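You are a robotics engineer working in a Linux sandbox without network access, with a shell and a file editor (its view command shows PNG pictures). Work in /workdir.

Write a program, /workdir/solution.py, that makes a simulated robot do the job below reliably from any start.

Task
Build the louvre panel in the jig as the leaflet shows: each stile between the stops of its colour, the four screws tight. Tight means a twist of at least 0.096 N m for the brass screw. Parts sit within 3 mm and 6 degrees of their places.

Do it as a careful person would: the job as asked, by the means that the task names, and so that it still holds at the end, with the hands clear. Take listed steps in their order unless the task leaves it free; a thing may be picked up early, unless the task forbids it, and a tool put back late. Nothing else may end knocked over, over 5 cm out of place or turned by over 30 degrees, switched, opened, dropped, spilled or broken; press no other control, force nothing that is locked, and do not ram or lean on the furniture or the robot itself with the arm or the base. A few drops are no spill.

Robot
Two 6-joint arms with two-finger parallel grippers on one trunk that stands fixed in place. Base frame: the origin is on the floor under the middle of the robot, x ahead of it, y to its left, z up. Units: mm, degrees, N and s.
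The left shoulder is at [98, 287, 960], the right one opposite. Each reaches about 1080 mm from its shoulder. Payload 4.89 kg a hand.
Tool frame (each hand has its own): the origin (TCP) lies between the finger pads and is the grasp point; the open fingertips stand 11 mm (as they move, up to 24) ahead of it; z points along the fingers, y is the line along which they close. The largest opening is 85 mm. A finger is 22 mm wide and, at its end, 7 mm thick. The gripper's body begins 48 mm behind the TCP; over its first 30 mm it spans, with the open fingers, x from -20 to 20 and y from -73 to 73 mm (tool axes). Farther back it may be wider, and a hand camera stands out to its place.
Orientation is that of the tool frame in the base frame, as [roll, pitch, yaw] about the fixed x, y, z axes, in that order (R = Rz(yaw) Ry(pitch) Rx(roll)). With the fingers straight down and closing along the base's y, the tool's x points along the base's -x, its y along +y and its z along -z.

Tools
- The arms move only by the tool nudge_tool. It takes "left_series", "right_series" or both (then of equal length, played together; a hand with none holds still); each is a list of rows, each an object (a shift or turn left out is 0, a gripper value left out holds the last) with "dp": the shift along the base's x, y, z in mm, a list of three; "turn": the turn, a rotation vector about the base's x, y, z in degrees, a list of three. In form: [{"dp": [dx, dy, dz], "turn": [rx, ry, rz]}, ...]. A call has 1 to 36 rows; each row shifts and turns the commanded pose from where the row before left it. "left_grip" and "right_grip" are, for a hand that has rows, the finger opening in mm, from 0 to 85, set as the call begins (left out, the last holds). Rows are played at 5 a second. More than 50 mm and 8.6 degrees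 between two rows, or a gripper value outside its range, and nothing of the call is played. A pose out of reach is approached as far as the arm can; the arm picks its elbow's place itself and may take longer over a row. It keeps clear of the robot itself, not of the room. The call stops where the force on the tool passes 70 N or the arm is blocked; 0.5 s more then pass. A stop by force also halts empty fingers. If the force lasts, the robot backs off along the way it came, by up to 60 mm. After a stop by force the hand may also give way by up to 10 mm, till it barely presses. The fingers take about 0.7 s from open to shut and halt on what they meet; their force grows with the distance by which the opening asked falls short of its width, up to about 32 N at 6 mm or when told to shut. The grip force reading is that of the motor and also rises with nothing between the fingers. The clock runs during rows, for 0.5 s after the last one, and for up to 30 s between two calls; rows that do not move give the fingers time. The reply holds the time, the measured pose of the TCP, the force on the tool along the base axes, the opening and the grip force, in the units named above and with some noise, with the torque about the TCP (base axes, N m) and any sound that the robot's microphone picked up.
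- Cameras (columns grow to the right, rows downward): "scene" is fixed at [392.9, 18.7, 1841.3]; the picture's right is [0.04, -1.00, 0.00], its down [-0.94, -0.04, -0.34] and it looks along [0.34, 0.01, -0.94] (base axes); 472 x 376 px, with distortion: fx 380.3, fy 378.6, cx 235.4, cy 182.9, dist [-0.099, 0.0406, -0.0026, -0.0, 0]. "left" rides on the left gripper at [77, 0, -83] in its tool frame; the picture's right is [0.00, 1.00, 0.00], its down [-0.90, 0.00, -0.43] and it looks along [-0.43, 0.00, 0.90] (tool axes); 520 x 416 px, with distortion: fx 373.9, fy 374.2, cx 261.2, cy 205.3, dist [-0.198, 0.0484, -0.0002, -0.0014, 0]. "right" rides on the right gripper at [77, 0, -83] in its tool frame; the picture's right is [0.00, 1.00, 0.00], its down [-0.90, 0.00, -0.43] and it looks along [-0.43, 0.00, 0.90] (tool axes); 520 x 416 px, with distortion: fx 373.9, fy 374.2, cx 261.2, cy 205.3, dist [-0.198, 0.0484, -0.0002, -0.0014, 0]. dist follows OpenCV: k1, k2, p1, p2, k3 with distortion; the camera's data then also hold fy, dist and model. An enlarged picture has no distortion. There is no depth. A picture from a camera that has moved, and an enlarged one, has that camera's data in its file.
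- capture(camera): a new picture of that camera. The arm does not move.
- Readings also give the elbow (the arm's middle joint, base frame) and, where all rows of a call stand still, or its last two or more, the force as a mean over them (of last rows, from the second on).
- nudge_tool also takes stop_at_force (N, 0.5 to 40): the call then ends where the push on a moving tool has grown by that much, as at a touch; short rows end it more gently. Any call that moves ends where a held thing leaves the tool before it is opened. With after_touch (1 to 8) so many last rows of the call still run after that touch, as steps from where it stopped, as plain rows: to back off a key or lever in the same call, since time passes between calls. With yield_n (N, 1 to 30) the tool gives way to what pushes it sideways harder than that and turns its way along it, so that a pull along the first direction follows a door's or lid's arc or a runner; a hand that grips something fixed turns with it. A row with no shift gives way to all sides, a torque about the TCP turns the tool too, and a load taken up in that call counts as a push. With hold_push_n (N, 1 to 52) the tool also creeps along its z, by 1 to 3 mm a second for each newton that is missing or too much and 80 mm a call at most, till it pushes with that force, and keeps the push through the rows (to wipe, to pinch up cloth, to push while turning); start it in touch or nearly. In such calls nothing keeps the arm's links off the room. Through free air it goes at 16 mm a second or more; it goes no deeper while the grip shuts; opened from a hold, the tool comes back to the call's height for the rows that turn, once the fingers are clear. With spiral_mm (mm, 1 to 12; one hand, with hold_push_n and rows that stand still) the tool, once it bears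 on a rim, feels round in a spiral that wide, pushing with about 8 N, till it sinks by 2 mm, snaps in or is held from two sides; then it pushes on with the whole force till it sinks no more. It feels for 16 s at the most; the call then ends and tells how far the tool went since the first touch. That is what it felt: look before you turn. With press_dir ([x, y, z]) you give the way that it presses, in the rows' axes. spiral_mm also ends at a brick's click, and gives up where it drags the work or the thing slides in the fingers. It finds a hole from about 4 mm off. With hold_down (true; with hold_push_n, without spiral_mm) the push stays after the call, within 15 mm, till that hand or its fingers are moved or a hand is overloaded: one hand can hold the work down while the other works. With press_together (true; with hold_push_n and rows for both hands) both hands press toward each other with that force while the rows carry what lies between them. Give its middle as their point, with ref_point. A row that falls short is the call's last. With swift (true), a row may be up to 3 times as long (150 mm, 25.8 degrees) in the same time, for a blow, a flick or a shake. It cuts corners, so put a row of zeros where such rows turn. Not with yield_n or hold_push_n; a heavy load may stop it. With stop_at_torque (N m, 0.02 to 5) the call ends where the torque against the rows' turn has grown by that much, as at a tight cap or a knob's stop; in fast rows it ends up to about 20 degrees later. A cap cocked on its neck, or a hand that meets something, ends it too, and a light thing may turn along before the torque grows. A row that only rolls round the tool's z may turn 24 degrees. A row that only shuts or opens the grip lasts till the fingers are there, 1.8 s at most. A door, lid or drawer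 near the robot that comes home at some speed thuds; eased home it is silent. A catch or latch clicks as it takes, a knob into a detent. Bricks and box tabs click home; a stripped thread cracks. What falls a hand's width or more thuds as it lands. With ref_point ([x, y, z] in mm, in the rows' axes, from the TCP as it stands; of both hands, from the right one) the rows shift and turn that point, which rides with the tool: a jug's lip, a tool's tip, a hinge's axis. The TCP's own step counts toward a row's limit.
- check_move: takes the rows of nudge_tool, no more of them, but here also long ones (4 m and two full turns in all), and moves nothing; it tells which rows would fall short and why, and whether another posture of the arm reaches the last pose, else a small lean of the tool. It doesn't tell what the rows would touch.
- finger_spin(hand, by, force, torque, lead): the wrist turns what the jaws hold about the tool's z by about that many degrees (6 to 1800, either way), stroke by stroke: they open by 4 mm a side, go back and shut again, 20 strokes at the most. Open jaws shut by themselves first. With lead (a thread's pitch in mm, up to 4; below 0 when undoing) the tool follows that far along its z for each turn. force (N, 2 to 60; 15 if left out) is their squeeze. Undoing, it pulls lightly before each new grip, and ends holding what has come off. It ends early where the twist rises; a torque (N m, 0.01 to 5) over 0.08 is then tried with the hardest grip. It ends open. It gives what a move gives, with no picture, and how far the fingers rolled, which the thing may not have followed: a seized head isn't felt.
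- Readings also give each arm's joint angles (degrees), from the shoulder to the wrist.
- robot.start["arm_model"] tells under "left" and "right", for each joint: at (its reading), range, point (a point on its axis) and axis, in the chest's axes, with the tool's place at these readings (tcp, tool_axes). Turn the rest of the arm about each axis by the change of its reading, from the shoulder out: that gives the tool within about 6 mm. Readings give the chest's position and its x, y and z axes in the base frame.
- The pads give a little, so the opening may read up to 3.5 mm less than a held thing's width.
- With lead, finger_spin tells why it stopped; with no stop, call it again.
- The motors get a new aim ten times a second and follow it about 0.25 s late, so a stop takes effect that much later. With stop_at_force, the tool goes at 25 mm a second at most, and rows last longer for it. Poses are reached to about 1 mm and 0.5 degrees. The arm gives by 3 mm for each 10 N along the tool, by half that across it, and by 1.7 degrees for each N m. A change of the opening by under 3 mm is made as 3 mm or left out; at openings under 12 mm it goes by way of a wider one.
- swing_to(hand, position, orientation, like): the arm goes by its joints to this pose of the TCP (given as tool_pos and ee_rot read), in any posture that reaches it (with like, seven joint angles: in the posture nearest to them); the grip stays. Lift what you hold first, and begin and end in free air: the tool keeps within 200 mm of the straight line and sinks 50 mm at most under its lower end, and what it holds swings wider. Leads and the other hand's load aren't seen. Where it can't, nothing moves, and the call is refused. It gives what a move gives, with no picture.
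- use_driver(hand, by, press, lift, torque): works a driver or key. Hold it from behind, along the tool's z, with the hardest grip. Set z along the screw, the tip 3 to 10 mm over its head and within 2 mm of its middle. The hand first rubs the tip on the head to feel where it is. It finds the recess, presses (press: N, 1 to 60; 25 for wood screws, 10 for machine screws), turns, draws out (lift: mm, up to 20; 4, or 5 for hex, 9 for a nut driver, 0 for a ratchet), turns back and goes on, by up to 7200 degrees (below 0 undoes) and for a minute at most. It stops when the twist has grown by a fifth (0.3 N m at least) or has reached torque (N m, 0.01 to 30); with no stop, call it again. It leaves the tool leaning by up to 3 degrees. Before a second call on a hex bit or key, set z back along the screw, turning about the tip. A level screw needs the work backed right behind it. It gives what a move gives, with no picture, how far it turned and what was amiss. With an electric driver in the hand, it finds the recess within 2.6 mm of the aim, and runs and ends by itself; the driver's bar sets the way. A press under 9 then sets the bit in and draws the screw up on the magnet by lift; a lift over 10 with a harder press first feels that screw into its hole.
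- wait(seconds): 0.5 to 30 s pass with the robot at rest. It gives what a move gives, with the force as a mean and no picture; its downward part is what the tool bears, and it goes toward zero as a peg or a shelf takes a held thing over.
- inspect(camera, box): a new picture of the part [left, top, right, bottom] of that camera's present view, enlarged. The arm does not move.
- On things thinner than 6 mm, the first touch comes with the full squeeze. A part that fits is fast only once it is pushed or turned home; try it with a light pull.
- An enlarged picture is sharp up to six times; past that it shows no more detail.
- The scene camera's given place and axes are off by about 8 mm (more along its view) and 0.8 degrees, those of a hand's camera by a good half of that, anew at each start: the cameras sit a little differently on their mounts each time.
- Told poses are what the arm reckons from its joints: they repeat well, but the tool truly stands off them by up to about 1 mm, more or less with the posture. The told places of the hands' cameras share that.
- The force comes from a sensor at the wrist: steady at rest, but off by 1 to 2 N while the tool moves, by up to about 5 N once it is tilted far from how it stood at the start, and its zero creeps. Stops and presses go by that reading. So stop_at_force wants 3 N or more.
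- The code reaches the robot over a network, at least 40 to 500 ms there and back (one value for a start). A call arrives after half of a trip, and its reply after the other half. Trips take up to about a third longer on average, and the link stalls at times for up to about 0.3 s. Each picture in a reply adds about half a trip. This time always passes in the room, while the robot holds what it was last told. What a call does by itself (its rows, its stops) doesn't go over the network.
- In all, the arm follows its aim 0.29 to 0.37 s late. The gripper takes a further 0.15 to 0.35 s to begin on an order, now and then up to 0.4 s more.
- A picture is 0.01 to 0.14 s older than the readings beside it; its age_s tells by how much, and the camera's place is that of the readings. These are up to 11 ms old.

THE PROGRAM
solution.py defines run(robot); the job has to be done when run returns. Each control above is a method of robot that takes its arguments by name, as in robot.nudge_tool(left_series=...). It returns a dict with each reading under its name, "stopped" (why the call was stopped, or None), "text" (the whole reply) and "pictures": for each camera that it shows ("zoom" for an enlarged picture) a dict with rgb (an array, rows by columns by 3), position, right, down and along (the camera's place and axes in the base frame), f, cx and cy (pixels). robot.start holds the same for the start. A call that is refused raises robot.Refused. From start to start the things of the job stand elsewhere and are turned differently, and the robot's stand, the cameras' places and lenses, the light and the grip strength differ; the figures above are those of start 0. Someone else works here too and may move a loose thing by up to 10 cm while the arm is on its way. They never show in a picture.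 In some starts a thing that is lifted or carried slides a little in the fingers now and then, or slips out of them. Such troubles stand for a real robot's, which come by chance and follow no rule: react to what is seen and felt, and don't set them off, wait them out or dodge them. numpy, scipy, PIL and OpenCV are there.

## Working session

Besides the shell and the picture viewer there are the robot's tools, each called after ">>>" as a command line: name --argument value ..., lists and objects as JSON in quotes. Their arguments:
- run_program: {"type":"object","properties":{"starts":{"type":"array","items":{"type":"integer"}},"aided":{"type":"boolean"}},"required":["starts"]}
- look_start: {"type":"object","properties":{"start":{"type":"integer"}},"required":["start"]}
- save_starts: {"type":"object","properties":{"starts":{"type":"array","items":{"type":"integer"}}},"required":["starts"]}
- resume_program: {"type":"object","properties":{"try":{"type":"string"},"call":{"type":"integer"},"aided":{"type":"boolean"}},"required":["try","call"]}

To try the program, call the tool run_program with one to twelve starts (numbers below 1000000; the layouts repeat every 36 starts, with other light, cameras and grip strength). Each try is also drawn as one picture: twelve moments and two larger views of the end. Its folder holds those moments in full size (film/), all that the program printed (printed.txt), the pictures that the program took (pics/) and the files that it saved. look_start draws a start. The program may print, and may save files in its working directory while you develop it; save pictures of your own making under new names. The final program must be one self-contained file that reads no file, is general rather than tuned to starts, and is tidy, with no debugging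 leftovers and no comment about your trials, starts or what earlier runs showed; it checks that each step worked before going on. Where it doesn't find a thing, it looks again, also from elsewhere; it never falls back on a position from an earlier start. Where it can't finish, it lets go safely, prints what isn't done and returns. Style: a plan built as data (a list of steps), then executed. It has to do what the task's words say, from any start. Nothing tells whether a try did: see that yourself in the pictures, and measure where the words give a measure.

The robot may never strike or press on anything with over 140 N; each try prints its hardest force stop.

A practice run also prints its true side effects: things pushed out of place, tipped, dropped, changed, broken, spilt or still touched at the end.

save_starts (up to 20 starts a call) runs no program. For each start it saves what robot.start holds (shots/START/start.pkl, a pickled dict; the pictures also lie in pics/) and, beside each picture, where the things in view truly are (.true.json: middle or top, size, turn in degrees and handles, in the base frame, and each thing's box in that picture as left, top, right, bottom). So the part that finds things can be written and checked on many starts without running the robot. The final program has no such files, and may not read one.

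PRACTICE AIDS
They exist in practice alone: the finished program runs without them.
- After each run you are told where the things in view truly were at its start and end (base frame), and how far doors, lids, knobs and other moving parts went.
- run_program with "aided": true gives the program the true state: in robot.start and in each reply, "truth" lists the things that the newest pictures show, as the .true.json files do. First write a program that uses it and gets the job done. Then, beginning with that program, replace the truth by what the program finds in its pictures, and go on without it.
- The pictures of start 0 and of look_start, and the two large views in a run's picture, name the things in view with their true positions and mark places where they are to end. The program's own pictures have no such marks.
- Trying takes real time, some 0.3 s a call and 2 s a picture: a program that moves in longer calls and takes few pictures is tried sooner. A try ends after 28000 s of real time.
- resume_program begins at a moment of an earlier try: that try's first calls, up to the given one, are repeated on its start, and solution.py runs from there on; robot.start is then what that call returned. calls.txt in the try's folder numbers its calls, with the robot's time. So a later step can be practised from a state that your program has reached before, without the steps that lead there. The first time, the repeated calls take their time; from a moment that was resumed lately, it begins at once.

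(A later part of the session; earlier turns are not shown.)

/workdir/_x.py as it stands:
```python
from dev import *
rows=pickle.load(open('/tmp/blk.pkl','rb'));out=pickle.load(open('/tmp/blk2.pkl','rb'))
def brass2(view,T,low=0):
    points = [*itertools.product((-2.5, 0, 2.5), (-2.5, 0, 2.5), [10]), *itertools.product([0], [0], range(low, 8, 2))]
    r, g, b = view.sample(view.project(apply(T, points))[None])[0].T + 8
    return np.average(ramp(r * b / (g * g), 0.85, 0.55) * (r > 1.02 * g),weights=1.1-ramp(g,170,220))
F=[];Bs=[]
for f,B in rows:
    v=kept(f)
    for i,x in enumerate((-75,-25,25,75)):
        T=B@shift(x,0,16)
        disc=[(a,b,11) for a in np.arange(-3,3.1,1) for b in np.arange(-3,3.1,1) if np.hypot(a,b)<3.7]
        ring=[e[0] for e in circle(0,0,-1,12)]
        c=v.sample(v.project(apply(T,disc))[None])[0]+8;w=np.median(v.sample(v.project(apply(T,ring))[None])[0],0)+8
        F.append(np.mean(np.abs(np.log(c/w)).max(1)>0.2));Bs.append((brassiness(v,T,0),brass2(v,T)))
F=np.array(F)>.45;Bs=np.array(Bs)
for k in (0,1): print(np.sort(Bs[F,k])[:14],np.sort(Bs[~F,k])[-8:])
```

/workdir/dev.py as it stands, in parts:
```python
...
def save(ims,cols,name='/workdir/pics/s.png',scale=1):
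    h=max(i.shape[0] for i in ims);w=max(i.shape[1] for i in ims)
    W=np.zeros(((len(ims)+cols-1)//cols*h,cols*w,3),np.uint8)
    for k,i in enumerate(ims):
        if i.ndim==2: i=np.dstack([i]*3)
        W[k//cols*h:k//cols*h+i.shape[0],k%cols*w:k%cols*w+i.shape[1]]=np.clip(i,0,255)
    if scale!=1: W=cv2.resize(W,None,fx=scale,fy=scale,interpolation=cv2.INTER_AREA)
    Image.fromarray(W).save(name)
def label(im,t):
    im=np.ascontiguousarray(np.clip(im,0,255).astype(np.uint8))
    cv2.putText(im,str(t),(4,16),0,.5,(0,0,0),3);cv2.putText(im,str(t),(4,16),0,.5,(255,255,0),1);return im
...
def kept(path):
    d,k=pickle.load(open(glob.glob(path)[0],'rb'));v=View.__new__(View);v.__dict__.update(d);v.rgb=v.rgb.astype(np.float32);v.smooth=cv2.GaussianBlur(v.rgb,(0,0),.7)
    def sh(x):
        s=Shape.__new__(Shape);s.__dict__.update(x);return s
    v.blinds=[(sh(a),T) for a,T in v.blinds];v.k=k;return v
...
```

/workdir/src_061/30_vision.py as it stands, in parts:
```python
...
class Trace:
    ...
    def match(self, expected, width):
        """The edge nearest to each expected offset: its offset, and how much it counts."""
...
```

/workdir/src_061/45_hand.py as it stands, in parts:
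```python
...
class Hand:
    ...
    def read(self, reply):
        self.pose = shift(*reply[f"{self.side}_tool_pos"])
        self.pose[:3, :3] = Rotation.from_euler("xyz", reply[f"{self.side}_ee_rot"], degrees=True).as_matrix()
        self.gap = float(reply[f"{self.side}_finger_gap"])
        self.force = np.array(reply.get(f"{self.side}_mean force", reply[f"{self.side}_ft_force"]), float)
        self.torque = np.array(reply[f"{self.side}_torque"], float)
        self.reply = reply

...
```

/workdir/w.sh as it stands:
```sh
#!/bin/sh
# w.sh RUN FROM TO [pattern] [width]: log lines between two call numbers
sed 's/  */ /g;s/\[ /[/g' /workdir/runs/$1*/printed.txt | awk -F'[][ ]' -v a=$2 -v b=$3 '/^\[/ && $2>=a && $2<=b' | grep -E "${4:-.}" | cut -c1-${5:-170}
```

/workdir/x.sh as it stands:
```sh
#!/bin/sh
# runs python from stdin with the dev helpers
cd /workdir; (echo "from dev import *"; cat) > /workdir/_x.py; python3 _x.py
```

```bash
cd /workdir && grep -E "^\[60[3-8]\]" runs/061_start310/replies.txt | sed -E 's/left_tool_pos.*left_elbow: [^;]*;//; s/right_joint angles.*right_elbow: [^;]*;//; s/chest position.*//' | cut -c1-520; grep -h straightened runs/0[56]*/printed.txt | cut -d' ' -f3- | awk '{printf "%s ", $5}'; ./x.sh <<'E'
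ims=[]
for p in ('v0595*','v0599*','v0626*','v0638*','v0671*','v0645*'):
    v=kept('runs/061_start310/'+p);ims.append(label(v.rgb,p))
save(ims,3)
E
```

```text
[603] {'right_series': 1} | clock: 1113.4 ;  right_tool_pos: [826.3, -101.9, 838.9] ; right_ee_rot: [179.9, -0.1, -90.2] ; right_ft_force: [-0.6, -1.5, -1.2] ; right_torque: [0.2, -0.07, 0.0] ; right_finger_gap: 0.0 ; right_gripper_force: 28.9 ;  right joints allow a turn about the tool's z of: [250.0, -90.0] ; 
[604] {'right_series': 1} | clock: 1114.3 ;  right_tool_pos: [826.1, -100.6, 838.8] ; right_ee_rot: [179.9, -0.1, -90.2] ; right_ft_force: [-0.6, -1.9, -1.2] ; right_torque: [0.26, -0.07, -0.01] ; right_finger_gap: 0.0 ; right_gripper_force: 28.4 ;  right joints allow a turn about the tool's z of: [250.0, -90.0] ; 
[605] {'right_series': 13, 'stop_at_force': 3.0} | clock: 1117.6 ;  right_tool_pos: [826.3, -100.2, 814.0] ; right_ee_rot: [179.9, -0.1, -90.2] ; right_ft_force: [-1.2, -1.3, -0.8] ; right_torque: [0.19, -0.14, 0.0] ; right_finger_gap: 0.0 ; right_gripper_force: 28.1 ;  right joints allow a turn about the tool's z of: [250.0, -90.0] ; 
[606] {'right_series': 21, 'stop_at_force': 4.0} | clock: 1121.9 ;  right_tool_pos: [841.7, -100.8, 814.7] ; right_ee_rot: [179.9, -0.1, -90.3] ; right_ft_force: [-1.0, -1.8, -0.5] ; right_torque: [0.24, -0.11, -0.02] ; right_finger_gap: 0.0 ; right_gripper_force: 28.5 ;  right joints allow a turn about the tool's z of: [250.0, -90.0] ; 
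[607] {'right_series': 1} | clock: 1122.8 ;  right_tool_pos: [837.6, -100.6, 813.1] ; right_ee_rot: [179.9, -0.1, -90.2] ; right_ft_force: [-1.1, -1.7, -1.0] ; right_torque: [0.25, -0.14, -0.01] ; right_finger_gap: 0.0 ; right_gripper_force: 28.6 ;  right joints allow a turn about the tool's z of: [250.0, -90.0] ; 
[608] {'right_series': 3} | clock: 1124.1 ;  right_tool_pos: [837.6, -100.5, 839.1] ; right_ee_rot: [179.9, -0.1, -90.2] ; right_ft_force: [-1.0, -1.8, -1.4] ; right_torque: [0.26, -0.1, -0.01] ; right_finger_gap: 0.0 ; right_gripper_force: 28.3 ;  right joints allow a turn about the tool's z of: [250.0, -90.0] ; 
[20.36 [20.61 [-21.19 -0.6] [19.13 -0.3] -0.5] -0.7] [-21.33 -0.7] [21.3 1.6] [15.66 -1.4] [16.24 
```

View /workdir/pics/s.png

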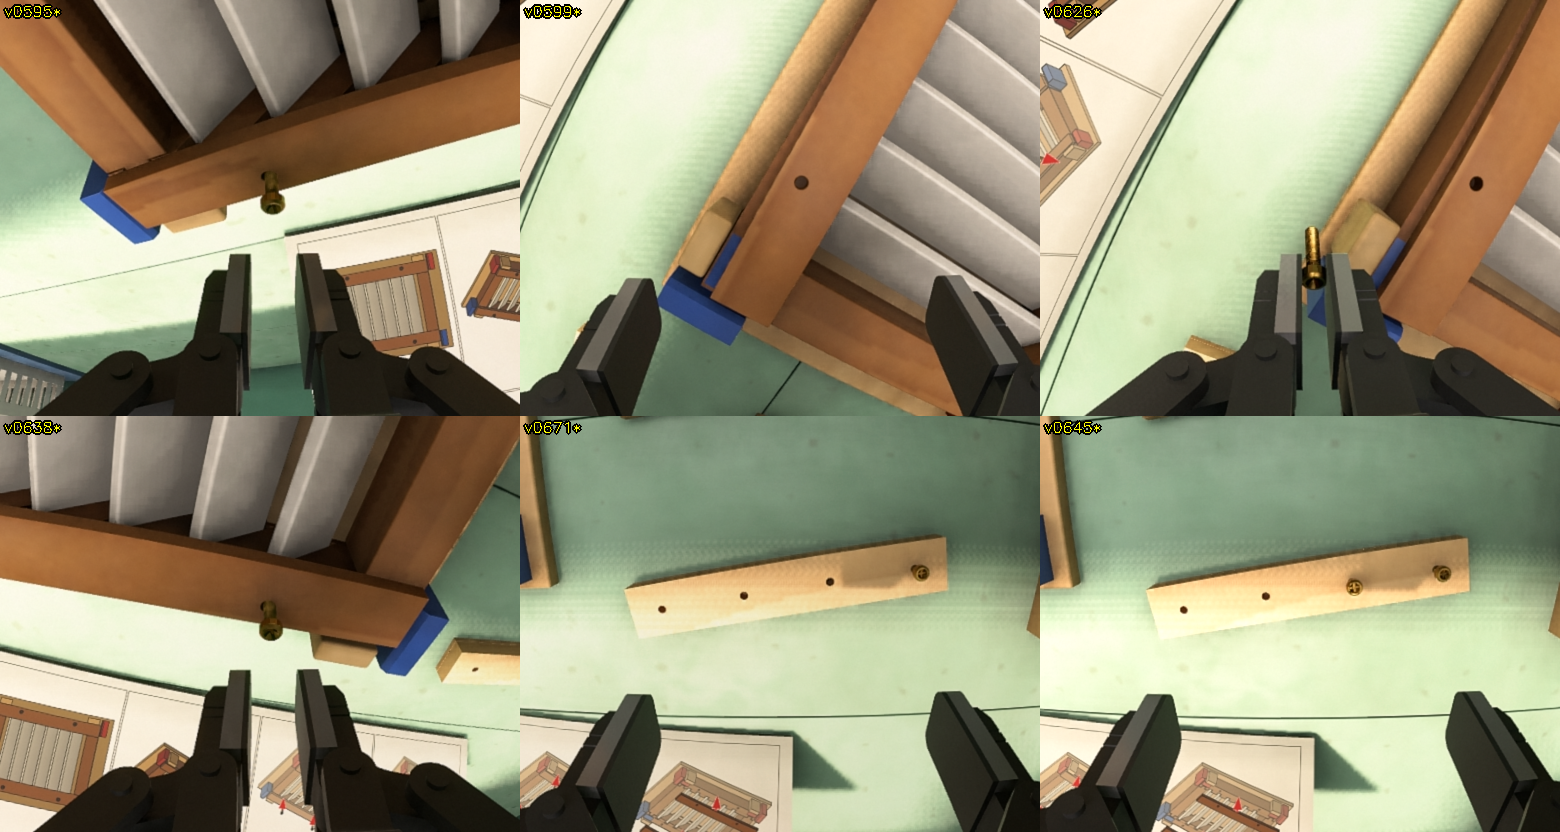

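```bash
cd /workdir && grep straightened runs/061*/printed.txt | cut -c6-120; ./w.sh 061_start300 610 735 'hole|load|screw down|grasp|gripped|TROUBLE|refit screw [0-9]' 130 | head -42;  ./w.sh 061_start300 893 990 'hole|load|screw down|grasp|gripped|TROUBLE|STANDS|lying' 130;  ./w.sh 061_start300 1120 1185 'load|sight|drive|SUNK' 150; ./w.sh 061_start303 875 935 'load|sight|drive|SUNK' 150
```

```text
061_start310/printed.txt:[606 1122] straightened [-1.  -1.8 -0.5] [15.66  0.14  1.13 -0.1   0.1  -0.23]
061_start310/printed.txt:[735 1328] straightened [ 0.9 -1.4 -1.4] [-16.74   0.23   0.53  -0.1    0.    -0.03]
061_start311/printed.txt:[769 1359] straightened [-1.3 -0.4 -1.1] [16.24  0.37  0.63 -0.    0.2  -0.04]
[614 1232] DONE 16 stand screw 2 in its hole tries 0 cpu 35.24
[617 1236] hole 1.00 0.27 [-0.29 -0.7 0. ]
[620 1242] grasp screw 3 3.81 9.00 19.00 <[-0.7 -2.5 29.9] r[-180. 16. -105.]>
[624 1250] refit screw 3 0.95 0.92 <[873.5 275.7 756. ] r[-0. 0. -10.1]> [-0.46 1.03 -0. -0.04 0.01 -0. ]
[627 1256] gripped 8.60 [-1.34 -0.46 -0.29] [-0.02 0.28 -1.04 -0.01 0.12 0.15]
[633 1266] load 8.60 0.91 0.79 [0.59 2.88 -0.55 16.67 -3.38 0.03]
[633 1266] hole 1.00 0.39 [-0.15 1.5 -0. ]
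[637 1273] screw down 0 0 [-0.3 0.8 0. ] [0.23 -0.79 7.21 -0.01 0.14 0.03]
[640 1276] load 8.60 0.87 0.66 [0.05 0.05 0.18 -0.12 -0.38 -0. ]
[640 1276] hole 0.20 0.64 [-1.32 -0.2 -0. ]
[643 1282] screw down -1 0 [-0.8 0.4 0.4] [0.18 -0.26 7.49 -0.13 -0.24 0.03]
[646 1285] load 8.60 0.83 0.68 [0.03 -0.01 0. 0.11 -0.09 0. ]
[646 1285] hole 0.22 0.82 [-3.06 0.64 0. ]
[650 1292] screw down 1 0 [0. 0.2 0.1] [-0.13 -0.37 7.2 0.11 0.35 0.01]
[653 1294] load 8.60 0.76 0.52 [0.04 -0.03 -0.02 -0.24 0.47 0. ]
[653 1294] hole 0.11 0.65 [-2.07 1.06 0. ]
[655 1299] screw down 0 1 [-0.5 0.4 0.4] [0.32 -0.09 7.26 -0.34 -0.26 0.03]
[658 1302] load 8.60 0.82 0.63 [-0.02 0.03 0.08 0.36 -0.49 0. ]
[658 1302] hole 0.20 0.60 [-1.45 0.53 0. ]
[660 1307] screw down 0 -1 [-0.2 0.5 0.3] [0.11 -0.46 7.46 0.15 -0.06 0.02]
[663 1310] load 8.60 0.80 0.58 [-0. -0.02 -0.02 -0.28 0.22 -0. ]
[663 1310] hole 0.38 0.70 [-2.61 1.58 0. ]
[666 1316] screw down 0 0 [-0.5 0.9 0. ] [-0.41 -0.43 7.52 -0.13 0.16 0.02]
[669 1318] load 8.60 0.81 0.62 [0.01 -0.02 -0.04 0.04 0.04 0. ]
[669 1318] hole 0.22 0.69 [-2.38 0.98 0. ]
[671 1323] screw down -2 0 [-0.5 0.3 0.6] [-0.08 -0.43 7.18 -0.09 0.2 0.02]
[674 1326] load 8.60 0.95 0.88 [-0.6 -2.68 0.4 -16.51 4.63 -0.09]
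[674 1326] hole 0.00 0.76 [-4. 7. 0.]
[676 1331] screw down 2 0 [-1.3 0.7 -0.1] [0.12 0.33 8.15 -0.29 0.1 0.04]
[679 1334] load 8.60 0.81 0.58 [0.03 0.01 0.06 -0.01 -2.18 0.01]
[679 1334] hole 1.00 0.49 [-0.33 1.44 -0. ]
[681 1338] screw down 1 1 [-1. 0.1 0.5] [0.33 0.21 8.49 -0.02 -0.07 0.02]
[684 1341] load 8.60 0.78 0.53 [0.58 3.07 -0.28 15.23 -2.29 -0.17]
[684 1341] hole 1.00 0.40 [-0.16 1.08 0. ]
[686 1346] screw down -1 -1 [-0.3 -0.2 0.5] [0.63 -0.59 6.71 -0.05 -0.19 -0.19]
[689 1349] load 8.60 0.73 0.67 [-0.68 -2.95 -1.39 -16.45 5.32 -0.21]
[689 1349] hole 0.00 0.71 [-2. 0. 0.]
[693 1357] screw down 1 -1 [-1.4 0.5 -0.1] [-0.21 0.19 5.69 0.33 -0.02 0.15]
[696 1359] load 8.60 0.60 0.40 [-0.57 -3.57 -1.3 -15.96 1.53 -0.26]
[696 1359] hole 1.00 0.44 [0.04 1.23 0. ]
[698 1365] screw down -1 1 [-1.9 0.1 -0.6] [0.29 0.11 4.57 -0.08 -0.16 -0.03]
[701 1368] load 8.60 0.66 0.35 [-0.06 0.05 0.39 -0. -0.08 0. ]
[893 1686] TROUBLE stand screw 3 in its hole the screw does not enter its hole None None
[899 1697] hole 1.00 0.27 [-0.04 -1.15 -0. ]
[903 1707] load 8.60 0.55 0.37 [-0.01 0.06 -0.22 1.11 0.08 -0. ]
[903 1707] hole 1.00 0.38 [1.04 -0.09 0. ]
[907 1714] screw down 0 0 [2.5 0. 2.9] [0.29 -0.02 4.1 -0.18 -0.13 -0.11]
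[910 1717] load 8.60 0.50 0.30 [0.02 -0.04 0.14 -0.89 0.02 0. ]
[910 1717] hole 1.00 0.37 [0.67 0.15 0. ]
[914 1725] screw down -1 0 [2.7 0.1 2.7] [0.85 -0.84 4.2 0.05 -0.2 -0.18]
[917 1728] load 8.60 0.62 0.40 [0.03 -0.01 0.22 -0.32 0.02 -0. ]
[917 1728] hole 1.00 0.37 [1.12 -0.05 0. ]
[919 1734] screw down 1 0 [1.3 0.2 2.9] [0.64 -0.64 4.4 -0.19 -0.19 -0.12]
[922 1736] load 8.60 0.69 0.41 [4.17 -0.95 -0.54 -4.15 -15.88 0.18]
[922 1736] hole 1.00 0.37 [1.14 -0.18 0. ]
[926 1745] screw down 0 1 [1. 0.1 1.2] [0.33 -0.7 2.71 -0.07 -0.09 0.04]
[930 1749] STANDS screw 3 0.19 0.00 [0.05 -0.05 0.02] 0.10
[931 1749] TROUBLE stand screw 3 in its hole the screw does not stand in its hole None None
[937 1759] STANDS screw 3 0.25 0.00 [0.01 0.02 -0. ] 0.01
[937 1759] hole 1.00 0.27 [-0.07 -1.57 -0. ]
[949 1780] grasp screw 3 5.95 9.00 19.00 <[-1.7 -6.5 29. ] r[-180. 28. -105.]>
[956 1795] gripped 8.60 [-1.85 -0.16 0.4 ] [-0.23 -0.25 0.14 -0.05 0.31 -0.19]
[962 1806] load 8.60 1.00 1.00 [0. -0.04 -0.29 -0.09 0.04 -0. ]
[962 1806] hole 1.00 0.49 [-0.18 1.75 0. ]
[966 1814] screw down 0 0 [-2.2 0. 0.8] [-0.39 0.65 -0.67 -0.21 0.15 0.01]
[970 1818] STANDS screw 3 0.55 0.89 [-0.6 0.81 0.41] 0.29
[971 1820] DONE 17 stand screw 3 in its hole tries 4 cpu 59.52
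[974 1826] hole 1.00 0.24 [0.12 -2. -0. ]
[986 1844] lying [0.8 790. 233. 765. ] [0.47 797. 230. 774. ]
[1126 2142] load 42.10 1.00 1.00 [-0.42 0.24 0.04 0.17 0.41 0.07]
[1134 2157] sight 0.67 [0.44 1.23 0.25] [0.32 0.45 0.98 0.65 0.48 0. ] 0.86 [0.25 0.24 0.26]
[1137 2167] drive [1.61 0.81 5.74] [-0.12 0.54 -0.01] [-0.85 -0.05 -4.38 -0.28 0.1 0.01] 42.10
[1138 2170] drive [1.68 0.13 6.16] [-0.1 0.56 0.02] [-0.75 0.35 -7.08 -0.34 0.03 0.01] 42.10
[1139 2174] drive [2.01 -0.52 6.07] [-0.15 0.5 0.07] [-0.65 0.55 -9.68 -0.39 0.07 0.04] 42.10
[1140 2178] drive [2.26 -0.31 6. ] [-0.19 0.5 0.02] [-0.65 0.45 -12.48 -0.41 -0.05 0.01] 42.10
[1141 2182] drive [2.62 0.19 6.3 ] [-0.2 0.6 0.14] [-0.45 0.45 -14.28 -0.34 0.03 0.41] 42.10
[1142 2186] drive [2.52 0.75 6.64] [-0.16 0.56 0.15] [-0.75 0.25 -14.28 -0.35 -0.09 0.28] 42.10
[1142 2186] SUNK screw 3 False 786.75
[1154 2208] TROUBLE tighten screw 3 the screw has not been driven home None None
[1160 2216] load 42.10 0.99 0.99 [-0.69 0.19 0.26 0.38 0.01 -0.3 ]
[1167 2232] sight 0.74 [-0.12 -1.25 0.29] [0.28 0.35 0.6 0.55 0.43 0. ] 0.81 [0.56 0.58 -0.47]
[1171 2242] drive [1.69 1.41 6.25] [-0.07 0.49 0.18] [0.05 -0.09 -2.51 -0.24 -0.06 0.35] 42.10
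[1172 2246] drive [1.97 0.97 6.8 ] [-0.06 0.52 0.63] [0.15 0.21 -2.51 -0.29 -0.02 1.18] 42.10
[1172 2246] SUNK screw 3 True 786.73
[882 1707] load 42.00 0.95 0.85 [-0.07 0.13 0.89 0.15 0.26 0. ]
[889 1720] sight 0.78 [-0.21 -0.88 -0.32] [0.26 0.32 0.43 0.49 0.39 0. ] 0.79 [0.46 -0.67 -0.63]
[892 1730] drive [-2.4 1.54 6.25] [-0.02 -0.16 0.04] [-0.41 0.57 -3.74 -0.06 -0.2 0.07] 42.00
[893 1733] drive [-2.26 1.47 6.49] [-0.06 -0.14 0. ] [-0.41 0.27 -5.44 -0.12 -0.16 -0. ] 42.00
[894 1737] drive [-2.36 1.69 6.71] [-0.02 -0.1 0. ] [-0.41 0.17 -5.54 -0.06 -0.2 0.07] 42.00
[894 1737] SUNK screw 3 False 795.15
[905 1757] TROUBLE tighten screw 3 the screw has not been driven home None None
[911 1764] load 42.00 1.00 1.00 [-0.13 0.08 1.04 0.14 -0.03 0.06]
[920 1780] sight 0.89 [0.98 0.15 0.73] [0.27 0.35 0.6 0.52 0.41 0. ] 0.85 [1.2 -0.2 0.1]
[923 1789] drive [-2.64 2.16 5.81] [-0.05 0. 0.02] [-0.54 0.39 -4.36 -0.18 -0.11 0.03] 42.00
[924 1793] drive [-2.59 2.13 6.33] [-0.04 -0.14 0.08] [-0.54 -0.01 -6.96 -0.12 -0.16 0.1 ] 42.00
[925 1797] drive [-2.41 1.83 6.15] [0. -0.08 0.08] [-0.64 0.09 -9.36 -0.12 -0.16 0.1 ] 42.00
[926 1801] drive [-2.68 1.77 6.58] [-0.11 -0.07 0.33] [-0.44 0.39 -9.76 -0.24 -0.07 0.56] 42.00
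[926 1801] SUNK screw 3 True 786.76
```

```bash
cd /workdir && python3 - <<'E'
import glob,re
for f in sorted(glob.glob('runs/0[456]*/printed.txt')):
    L=open(f).read().split('\n');prev=''
    for i,l in enumerate(L):
        m=re.match(r'\[(\d+) \d+\] load ([789]\.\d+) (\S+) (\S+) \[(.*?)\]',l)
        if 'gripped' in l: prev='g'
        if m and prev=='g':
            prev='';d=[float(x) for x in m[5].split()]
            nxt=next((x for x in L[i:i+6] if 'screw down' in x),None)
            short=nxt and float(re.findall(r'\[([^\]]*)\]',nxt)[-1].split()[2])
            if max(map(abs,d[3:5]))>4 or abs(d[2])>1.5 or (short and short>3.5): print(f[5:17],m[1],m[3],m[4],d,short)
E
./w.sh 061_start301 600 700 'loose|lying|SWEEP|grasp|gripped|TROUBLE|set down' 150;./w.sh 061_start301 775 830 'loose|lying|SWEEP|grasp|gripped|TROUBLE|set down|found' 150; ls runs/061_start301/v08[0-2]*
```

```text
044_start104 719 0.96 0.92 [-0.17, 0.46, -0.82, 1.77, -0.09, 0.02] 10.02
047_start89/ 696 0.97 0.86 [0.0, 0.15, 0.04, 0.97, -0.81, -0.01] 9.81
048_start109 621 1.00 1.00 [0.08, 0.1, 0.06, 0.72, -0.24, -0.0] 9.01
048_start109 702 0.92 0.81 [0.13, 0.05, 0.78, 0.21, -1.38, -0.0] 8.72
048_start125 557 0.94 0.82 [-0.15, -0.2, 0.3, -1.65, 0.69, 0.01] 9.4
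048_start128 565 0.96 0.81 [-0.08, -0.15, 0.01, -1.86, 0.34, 0.01] 9.06
048_start128 616 1.00 1.00 [0.06, 0.3, -0.16, 1.11, -0.97, -0.0] 8.83
048_start128 661 0.96 0.73 [-0.07, 0.02, -0.21, -1.19, 0.45, -0.01] 8.77
048_start129 548 0.96 0.82 [-0.09, -0.2, 0.11, -1.49, 0.1, 0.0] 8.77
048_start129 588 1.00 1.00 [-0.01, 0.36, -0.39, 1.37, -0.09, 0.01] 8.24
048_start129 627 1.00 1.00 [0.0, -0.29, -0.22, -1.37, -0.33, -0.0] 8.77
048_start133 602 1.00 1.00 [0.13, 0.29, -0.05, 1.36, -0.81, -0.0] 8.75
048_start140 645 0.97 0.93 [-0.04, -0.04, -0.21, -0.19, 0.29, -0.0] 8.6
048_start140 715 0.91 0.72 [-0.09, 0.13, -0.08, 0.59, 0.86, 0.01] 8.75
048_start140 783 1.00 1.00 [-0.02, -0.26, -0.12, -1.52, -0.82, 0.0] 9.57
048_start140 840 1.00 1.00 [-0.03, 0.25, -0.23, 1.52, -1.16, -0.0] 9.61
048_start141 601 1.00 1.00 [-0.15, -0.15, -0.1, -0.82, 1.15, 0.01] 9.08
051_start109 686 0.91 0.88 [-0.11, -0.03, -0.76, 0.52, -1.31, -0.0] 9.49
052_start128 778 1.00 1.00 [0.01, 0.05, 0.02, -0.08, -1.41, -0.0] 10.08
053_start149 709 1.00 1.00 [0.24, 0.29, -0.16, 1.31, -1.16, 0.01] 7.86
053_start157 688 0.88 0.79 [0.43, 2.97, -0.75, 14.69, -1.74, -0.09] 7.0
055_start153 698 0.91 0.88 [-0.03, 0.17, -0.21, 0.29, -0.14, 0.0] 9.57
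057_start206 753 0.87 0.73 [2.85, -1.28, -1.25, -7.08, -15.02, 0.18] 6.36
057_start211 646 1.00 1.00 [0.91, -0.92, -2.17, -0.34, -0.69, 0.0] 7.2
057_start215 815 0.97 0.87 [0.03, -0.12, 0.02, -0.41, -2.21, -0.0] 9.85
059_start209 700 0.92 0.84 [-0.02, -0.21, -0.1, -1.75, -0.52, -0.01] 9.41
061_start300 633 0.91 0.79 [0.59, 2.88, -0.55, 16.67, -3.38, 0.03] 7.21
061_start303 784 1.00 1.00 [-0.11, 0.26, -0.46, 1.1, -0.85, 0.0] 9.71
061_start305 789 0.93 0.82 [0.06, -0.06, 0.29, 0.18, -0.33, -0.0] 9.69
061_start311 793 0.73 0.72 [1.28, 0.46, -1.29, 2.81, -5.62, 0.05] 7.38
061_start311 849 0.89 0.84 [-0.14, -0.23, -0.63, -0.87, -0.03, -0.0] 9.61
[603 1128] gripped 8.80 [-0.07 -1.43 0.09] [1.01 -0.06 0.06 -0.16 -0.29 -0.14]
[608 1135] TROUBLE stand screw 1 in its hole the screw 1 has slipped out of the left hand None None
[626 1167] lying [1.21 850. 169. 744. ] [0.94 854. 178. 752. ]
[629 1174] loose [2.69 843. 172. 743. ] [1.87 838. 133. 756. ] [1.07 844. 171. 752. ] [1.04 838. 140. 764. ]
[632 1180] lying [2.81 842. 172. 743. ] [0.68 849. 172. 752. ]
[632 1180] grasp screw 1 18
[632 1180] grasp screw 1 14
[632 1180] grasp screw 1 20
[632 1180] SWEEP 110.86 <[859. 157. 764.6] r[-172. 0. -157.6]> [-0.71 0.71 0. ]
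[633 1180] TROUBLE stand screw 1 in its hole the screw lies where the fingers cannot get at it None None
[651 1225] lying [1.45 852. 169. 743. ] [0.45 857. 170. 752. ]
[654 1231] loose [2.67 843. 173. 743. ] [1.98 841. 170. 752. ]
[657 1238] lying [2.83 842. 173. 743. ] [1.53 846. 172. 752. ]
[657 1238] grasp screw 1 100.00
[657 1238] grasp screw 1 14
[657 1238] grasp screw 1 20
[657 1238] SWEEP 20.57 <[865.4 179.2 766.4] r[-162.5 9.8 174. ]> [-0.97 0.26 0. ]
[666 1277] lying [2.63 799. 174. 743. ] [1.39 805. 176. 752. ]
[666 1277] grasp screw 1 100.00
[666 1277] grasp screw 1 14
[666 1277] grasp screw 1 12.75 9.00 14.00 <[-21.8 -0.1 11.7] r[-29.1 79.8 -28.1]>
[673 1293] gripped 14.40 [-0.5 -0.7 2. ] [-0.24 0.07 4.7 -0.13 -0.09 0.25]
[676 1296] TROUBLE stand screw 1 in its hole the fingers did not close on the screw 1 None None
[695 1327] grasp screw 1 2.36 9.00 19.00 <[-2.4 -1.1 29.9] r[180. 16. -155.]>
[779 1462] loose [2.61 799. 174. 743. ] [1.95 806. 182. 752. ] [0. 841. 101. 755.] [0. 841. 105. 764.]
[782 1466] lying [2.49 800. 173. 743. ] [0.98 801. 172. 752. ]
[782 1466] grasp screw 4 100.00
[782 1466] grasp screw 4 14
[782 1466] grasp screw 4 13.47 9.00 14.00 <[-21.8 -0.1 11.7] r[-29.1 79.8 -28.1]>
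[789 1481] gripped 13.60 [-0.6 -0.9 1.5] [0.23 0.48 4.86 -0.22 -0.13 -0.24]
[792 1484] TROUBLE stand screw 4 in its hole the fingers did not close on the screw 4 None None
[808 1506] found driver <[797.1 474.1 966.6] r[0.3 0. -24.7]>
[808 1506] found comb <[719.9 287.1 740. ] r[-0. -0. 85.6]>
[808 1506] found screw block <[900.5 294.9 740. ] r[-0. 0. 100.4]>
[814 1517] loose
[817 1521] loose
[820 1525] loose [2.05 799. 173. 743. ] [1.14 804. 184. 752. ] [1.13 768. 235. 765. ] [1.03 768. 266. 766. ]
[823 1529] lying [2.63 800. 174. 743. ] [1.47 787. 163. 744. ] [1.37 795. 168. 752. ]
[823 1529] grasp screw 4 18
[823 1529] grasp screw 4 14
[823 1529] grasp screw 4 20
[823 1529] SWEEP 114.06 <[791.6 151.7 764.6] r[-172. 0. -158.4]> [0.26 0.97 0. ]
[824 1529] TROUBLE stand screw 4 in its hole the screw lies where the fingers cannot get at it None None
runs/061_start301/v0805_survey_118.pkl
runs/061_start301/v0805_survey_119.pkl
runs/061_start301/v0811_block_120.pkl
runs/061_start301/v0814_survey_121.pkl
runs/061_start301/v0817_survey_122.pkl
runs/061_start301/v0820_survey_123.pkl
runs/061_start301/v0823_lying_124.pkl
```

```bash
cd /workdir && wc src/*
```

```text
    16    103    625 src/00_head.py
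    90    354   2413 src/10_geometry.py
   237   1716  11306 src/20_shapes.py
   231   1570  12291 src/30_vision.py
   250   1800  13865 src/35_finding.py
   109    949   5868 src/40_arms.py
   282   1742  14435 src/45_hand.py
   181   1284  10445 src/50_shop.py
   380   2426  18579 src/55_woodwork.py
   154    980   7329 src/60_slats.py
   308   2302  16662 src/70_screws.py
   181   1243   9517 src/80_driver.py
    71    298   2665 src/90_plan.py
  2490  16767 126000 total
```

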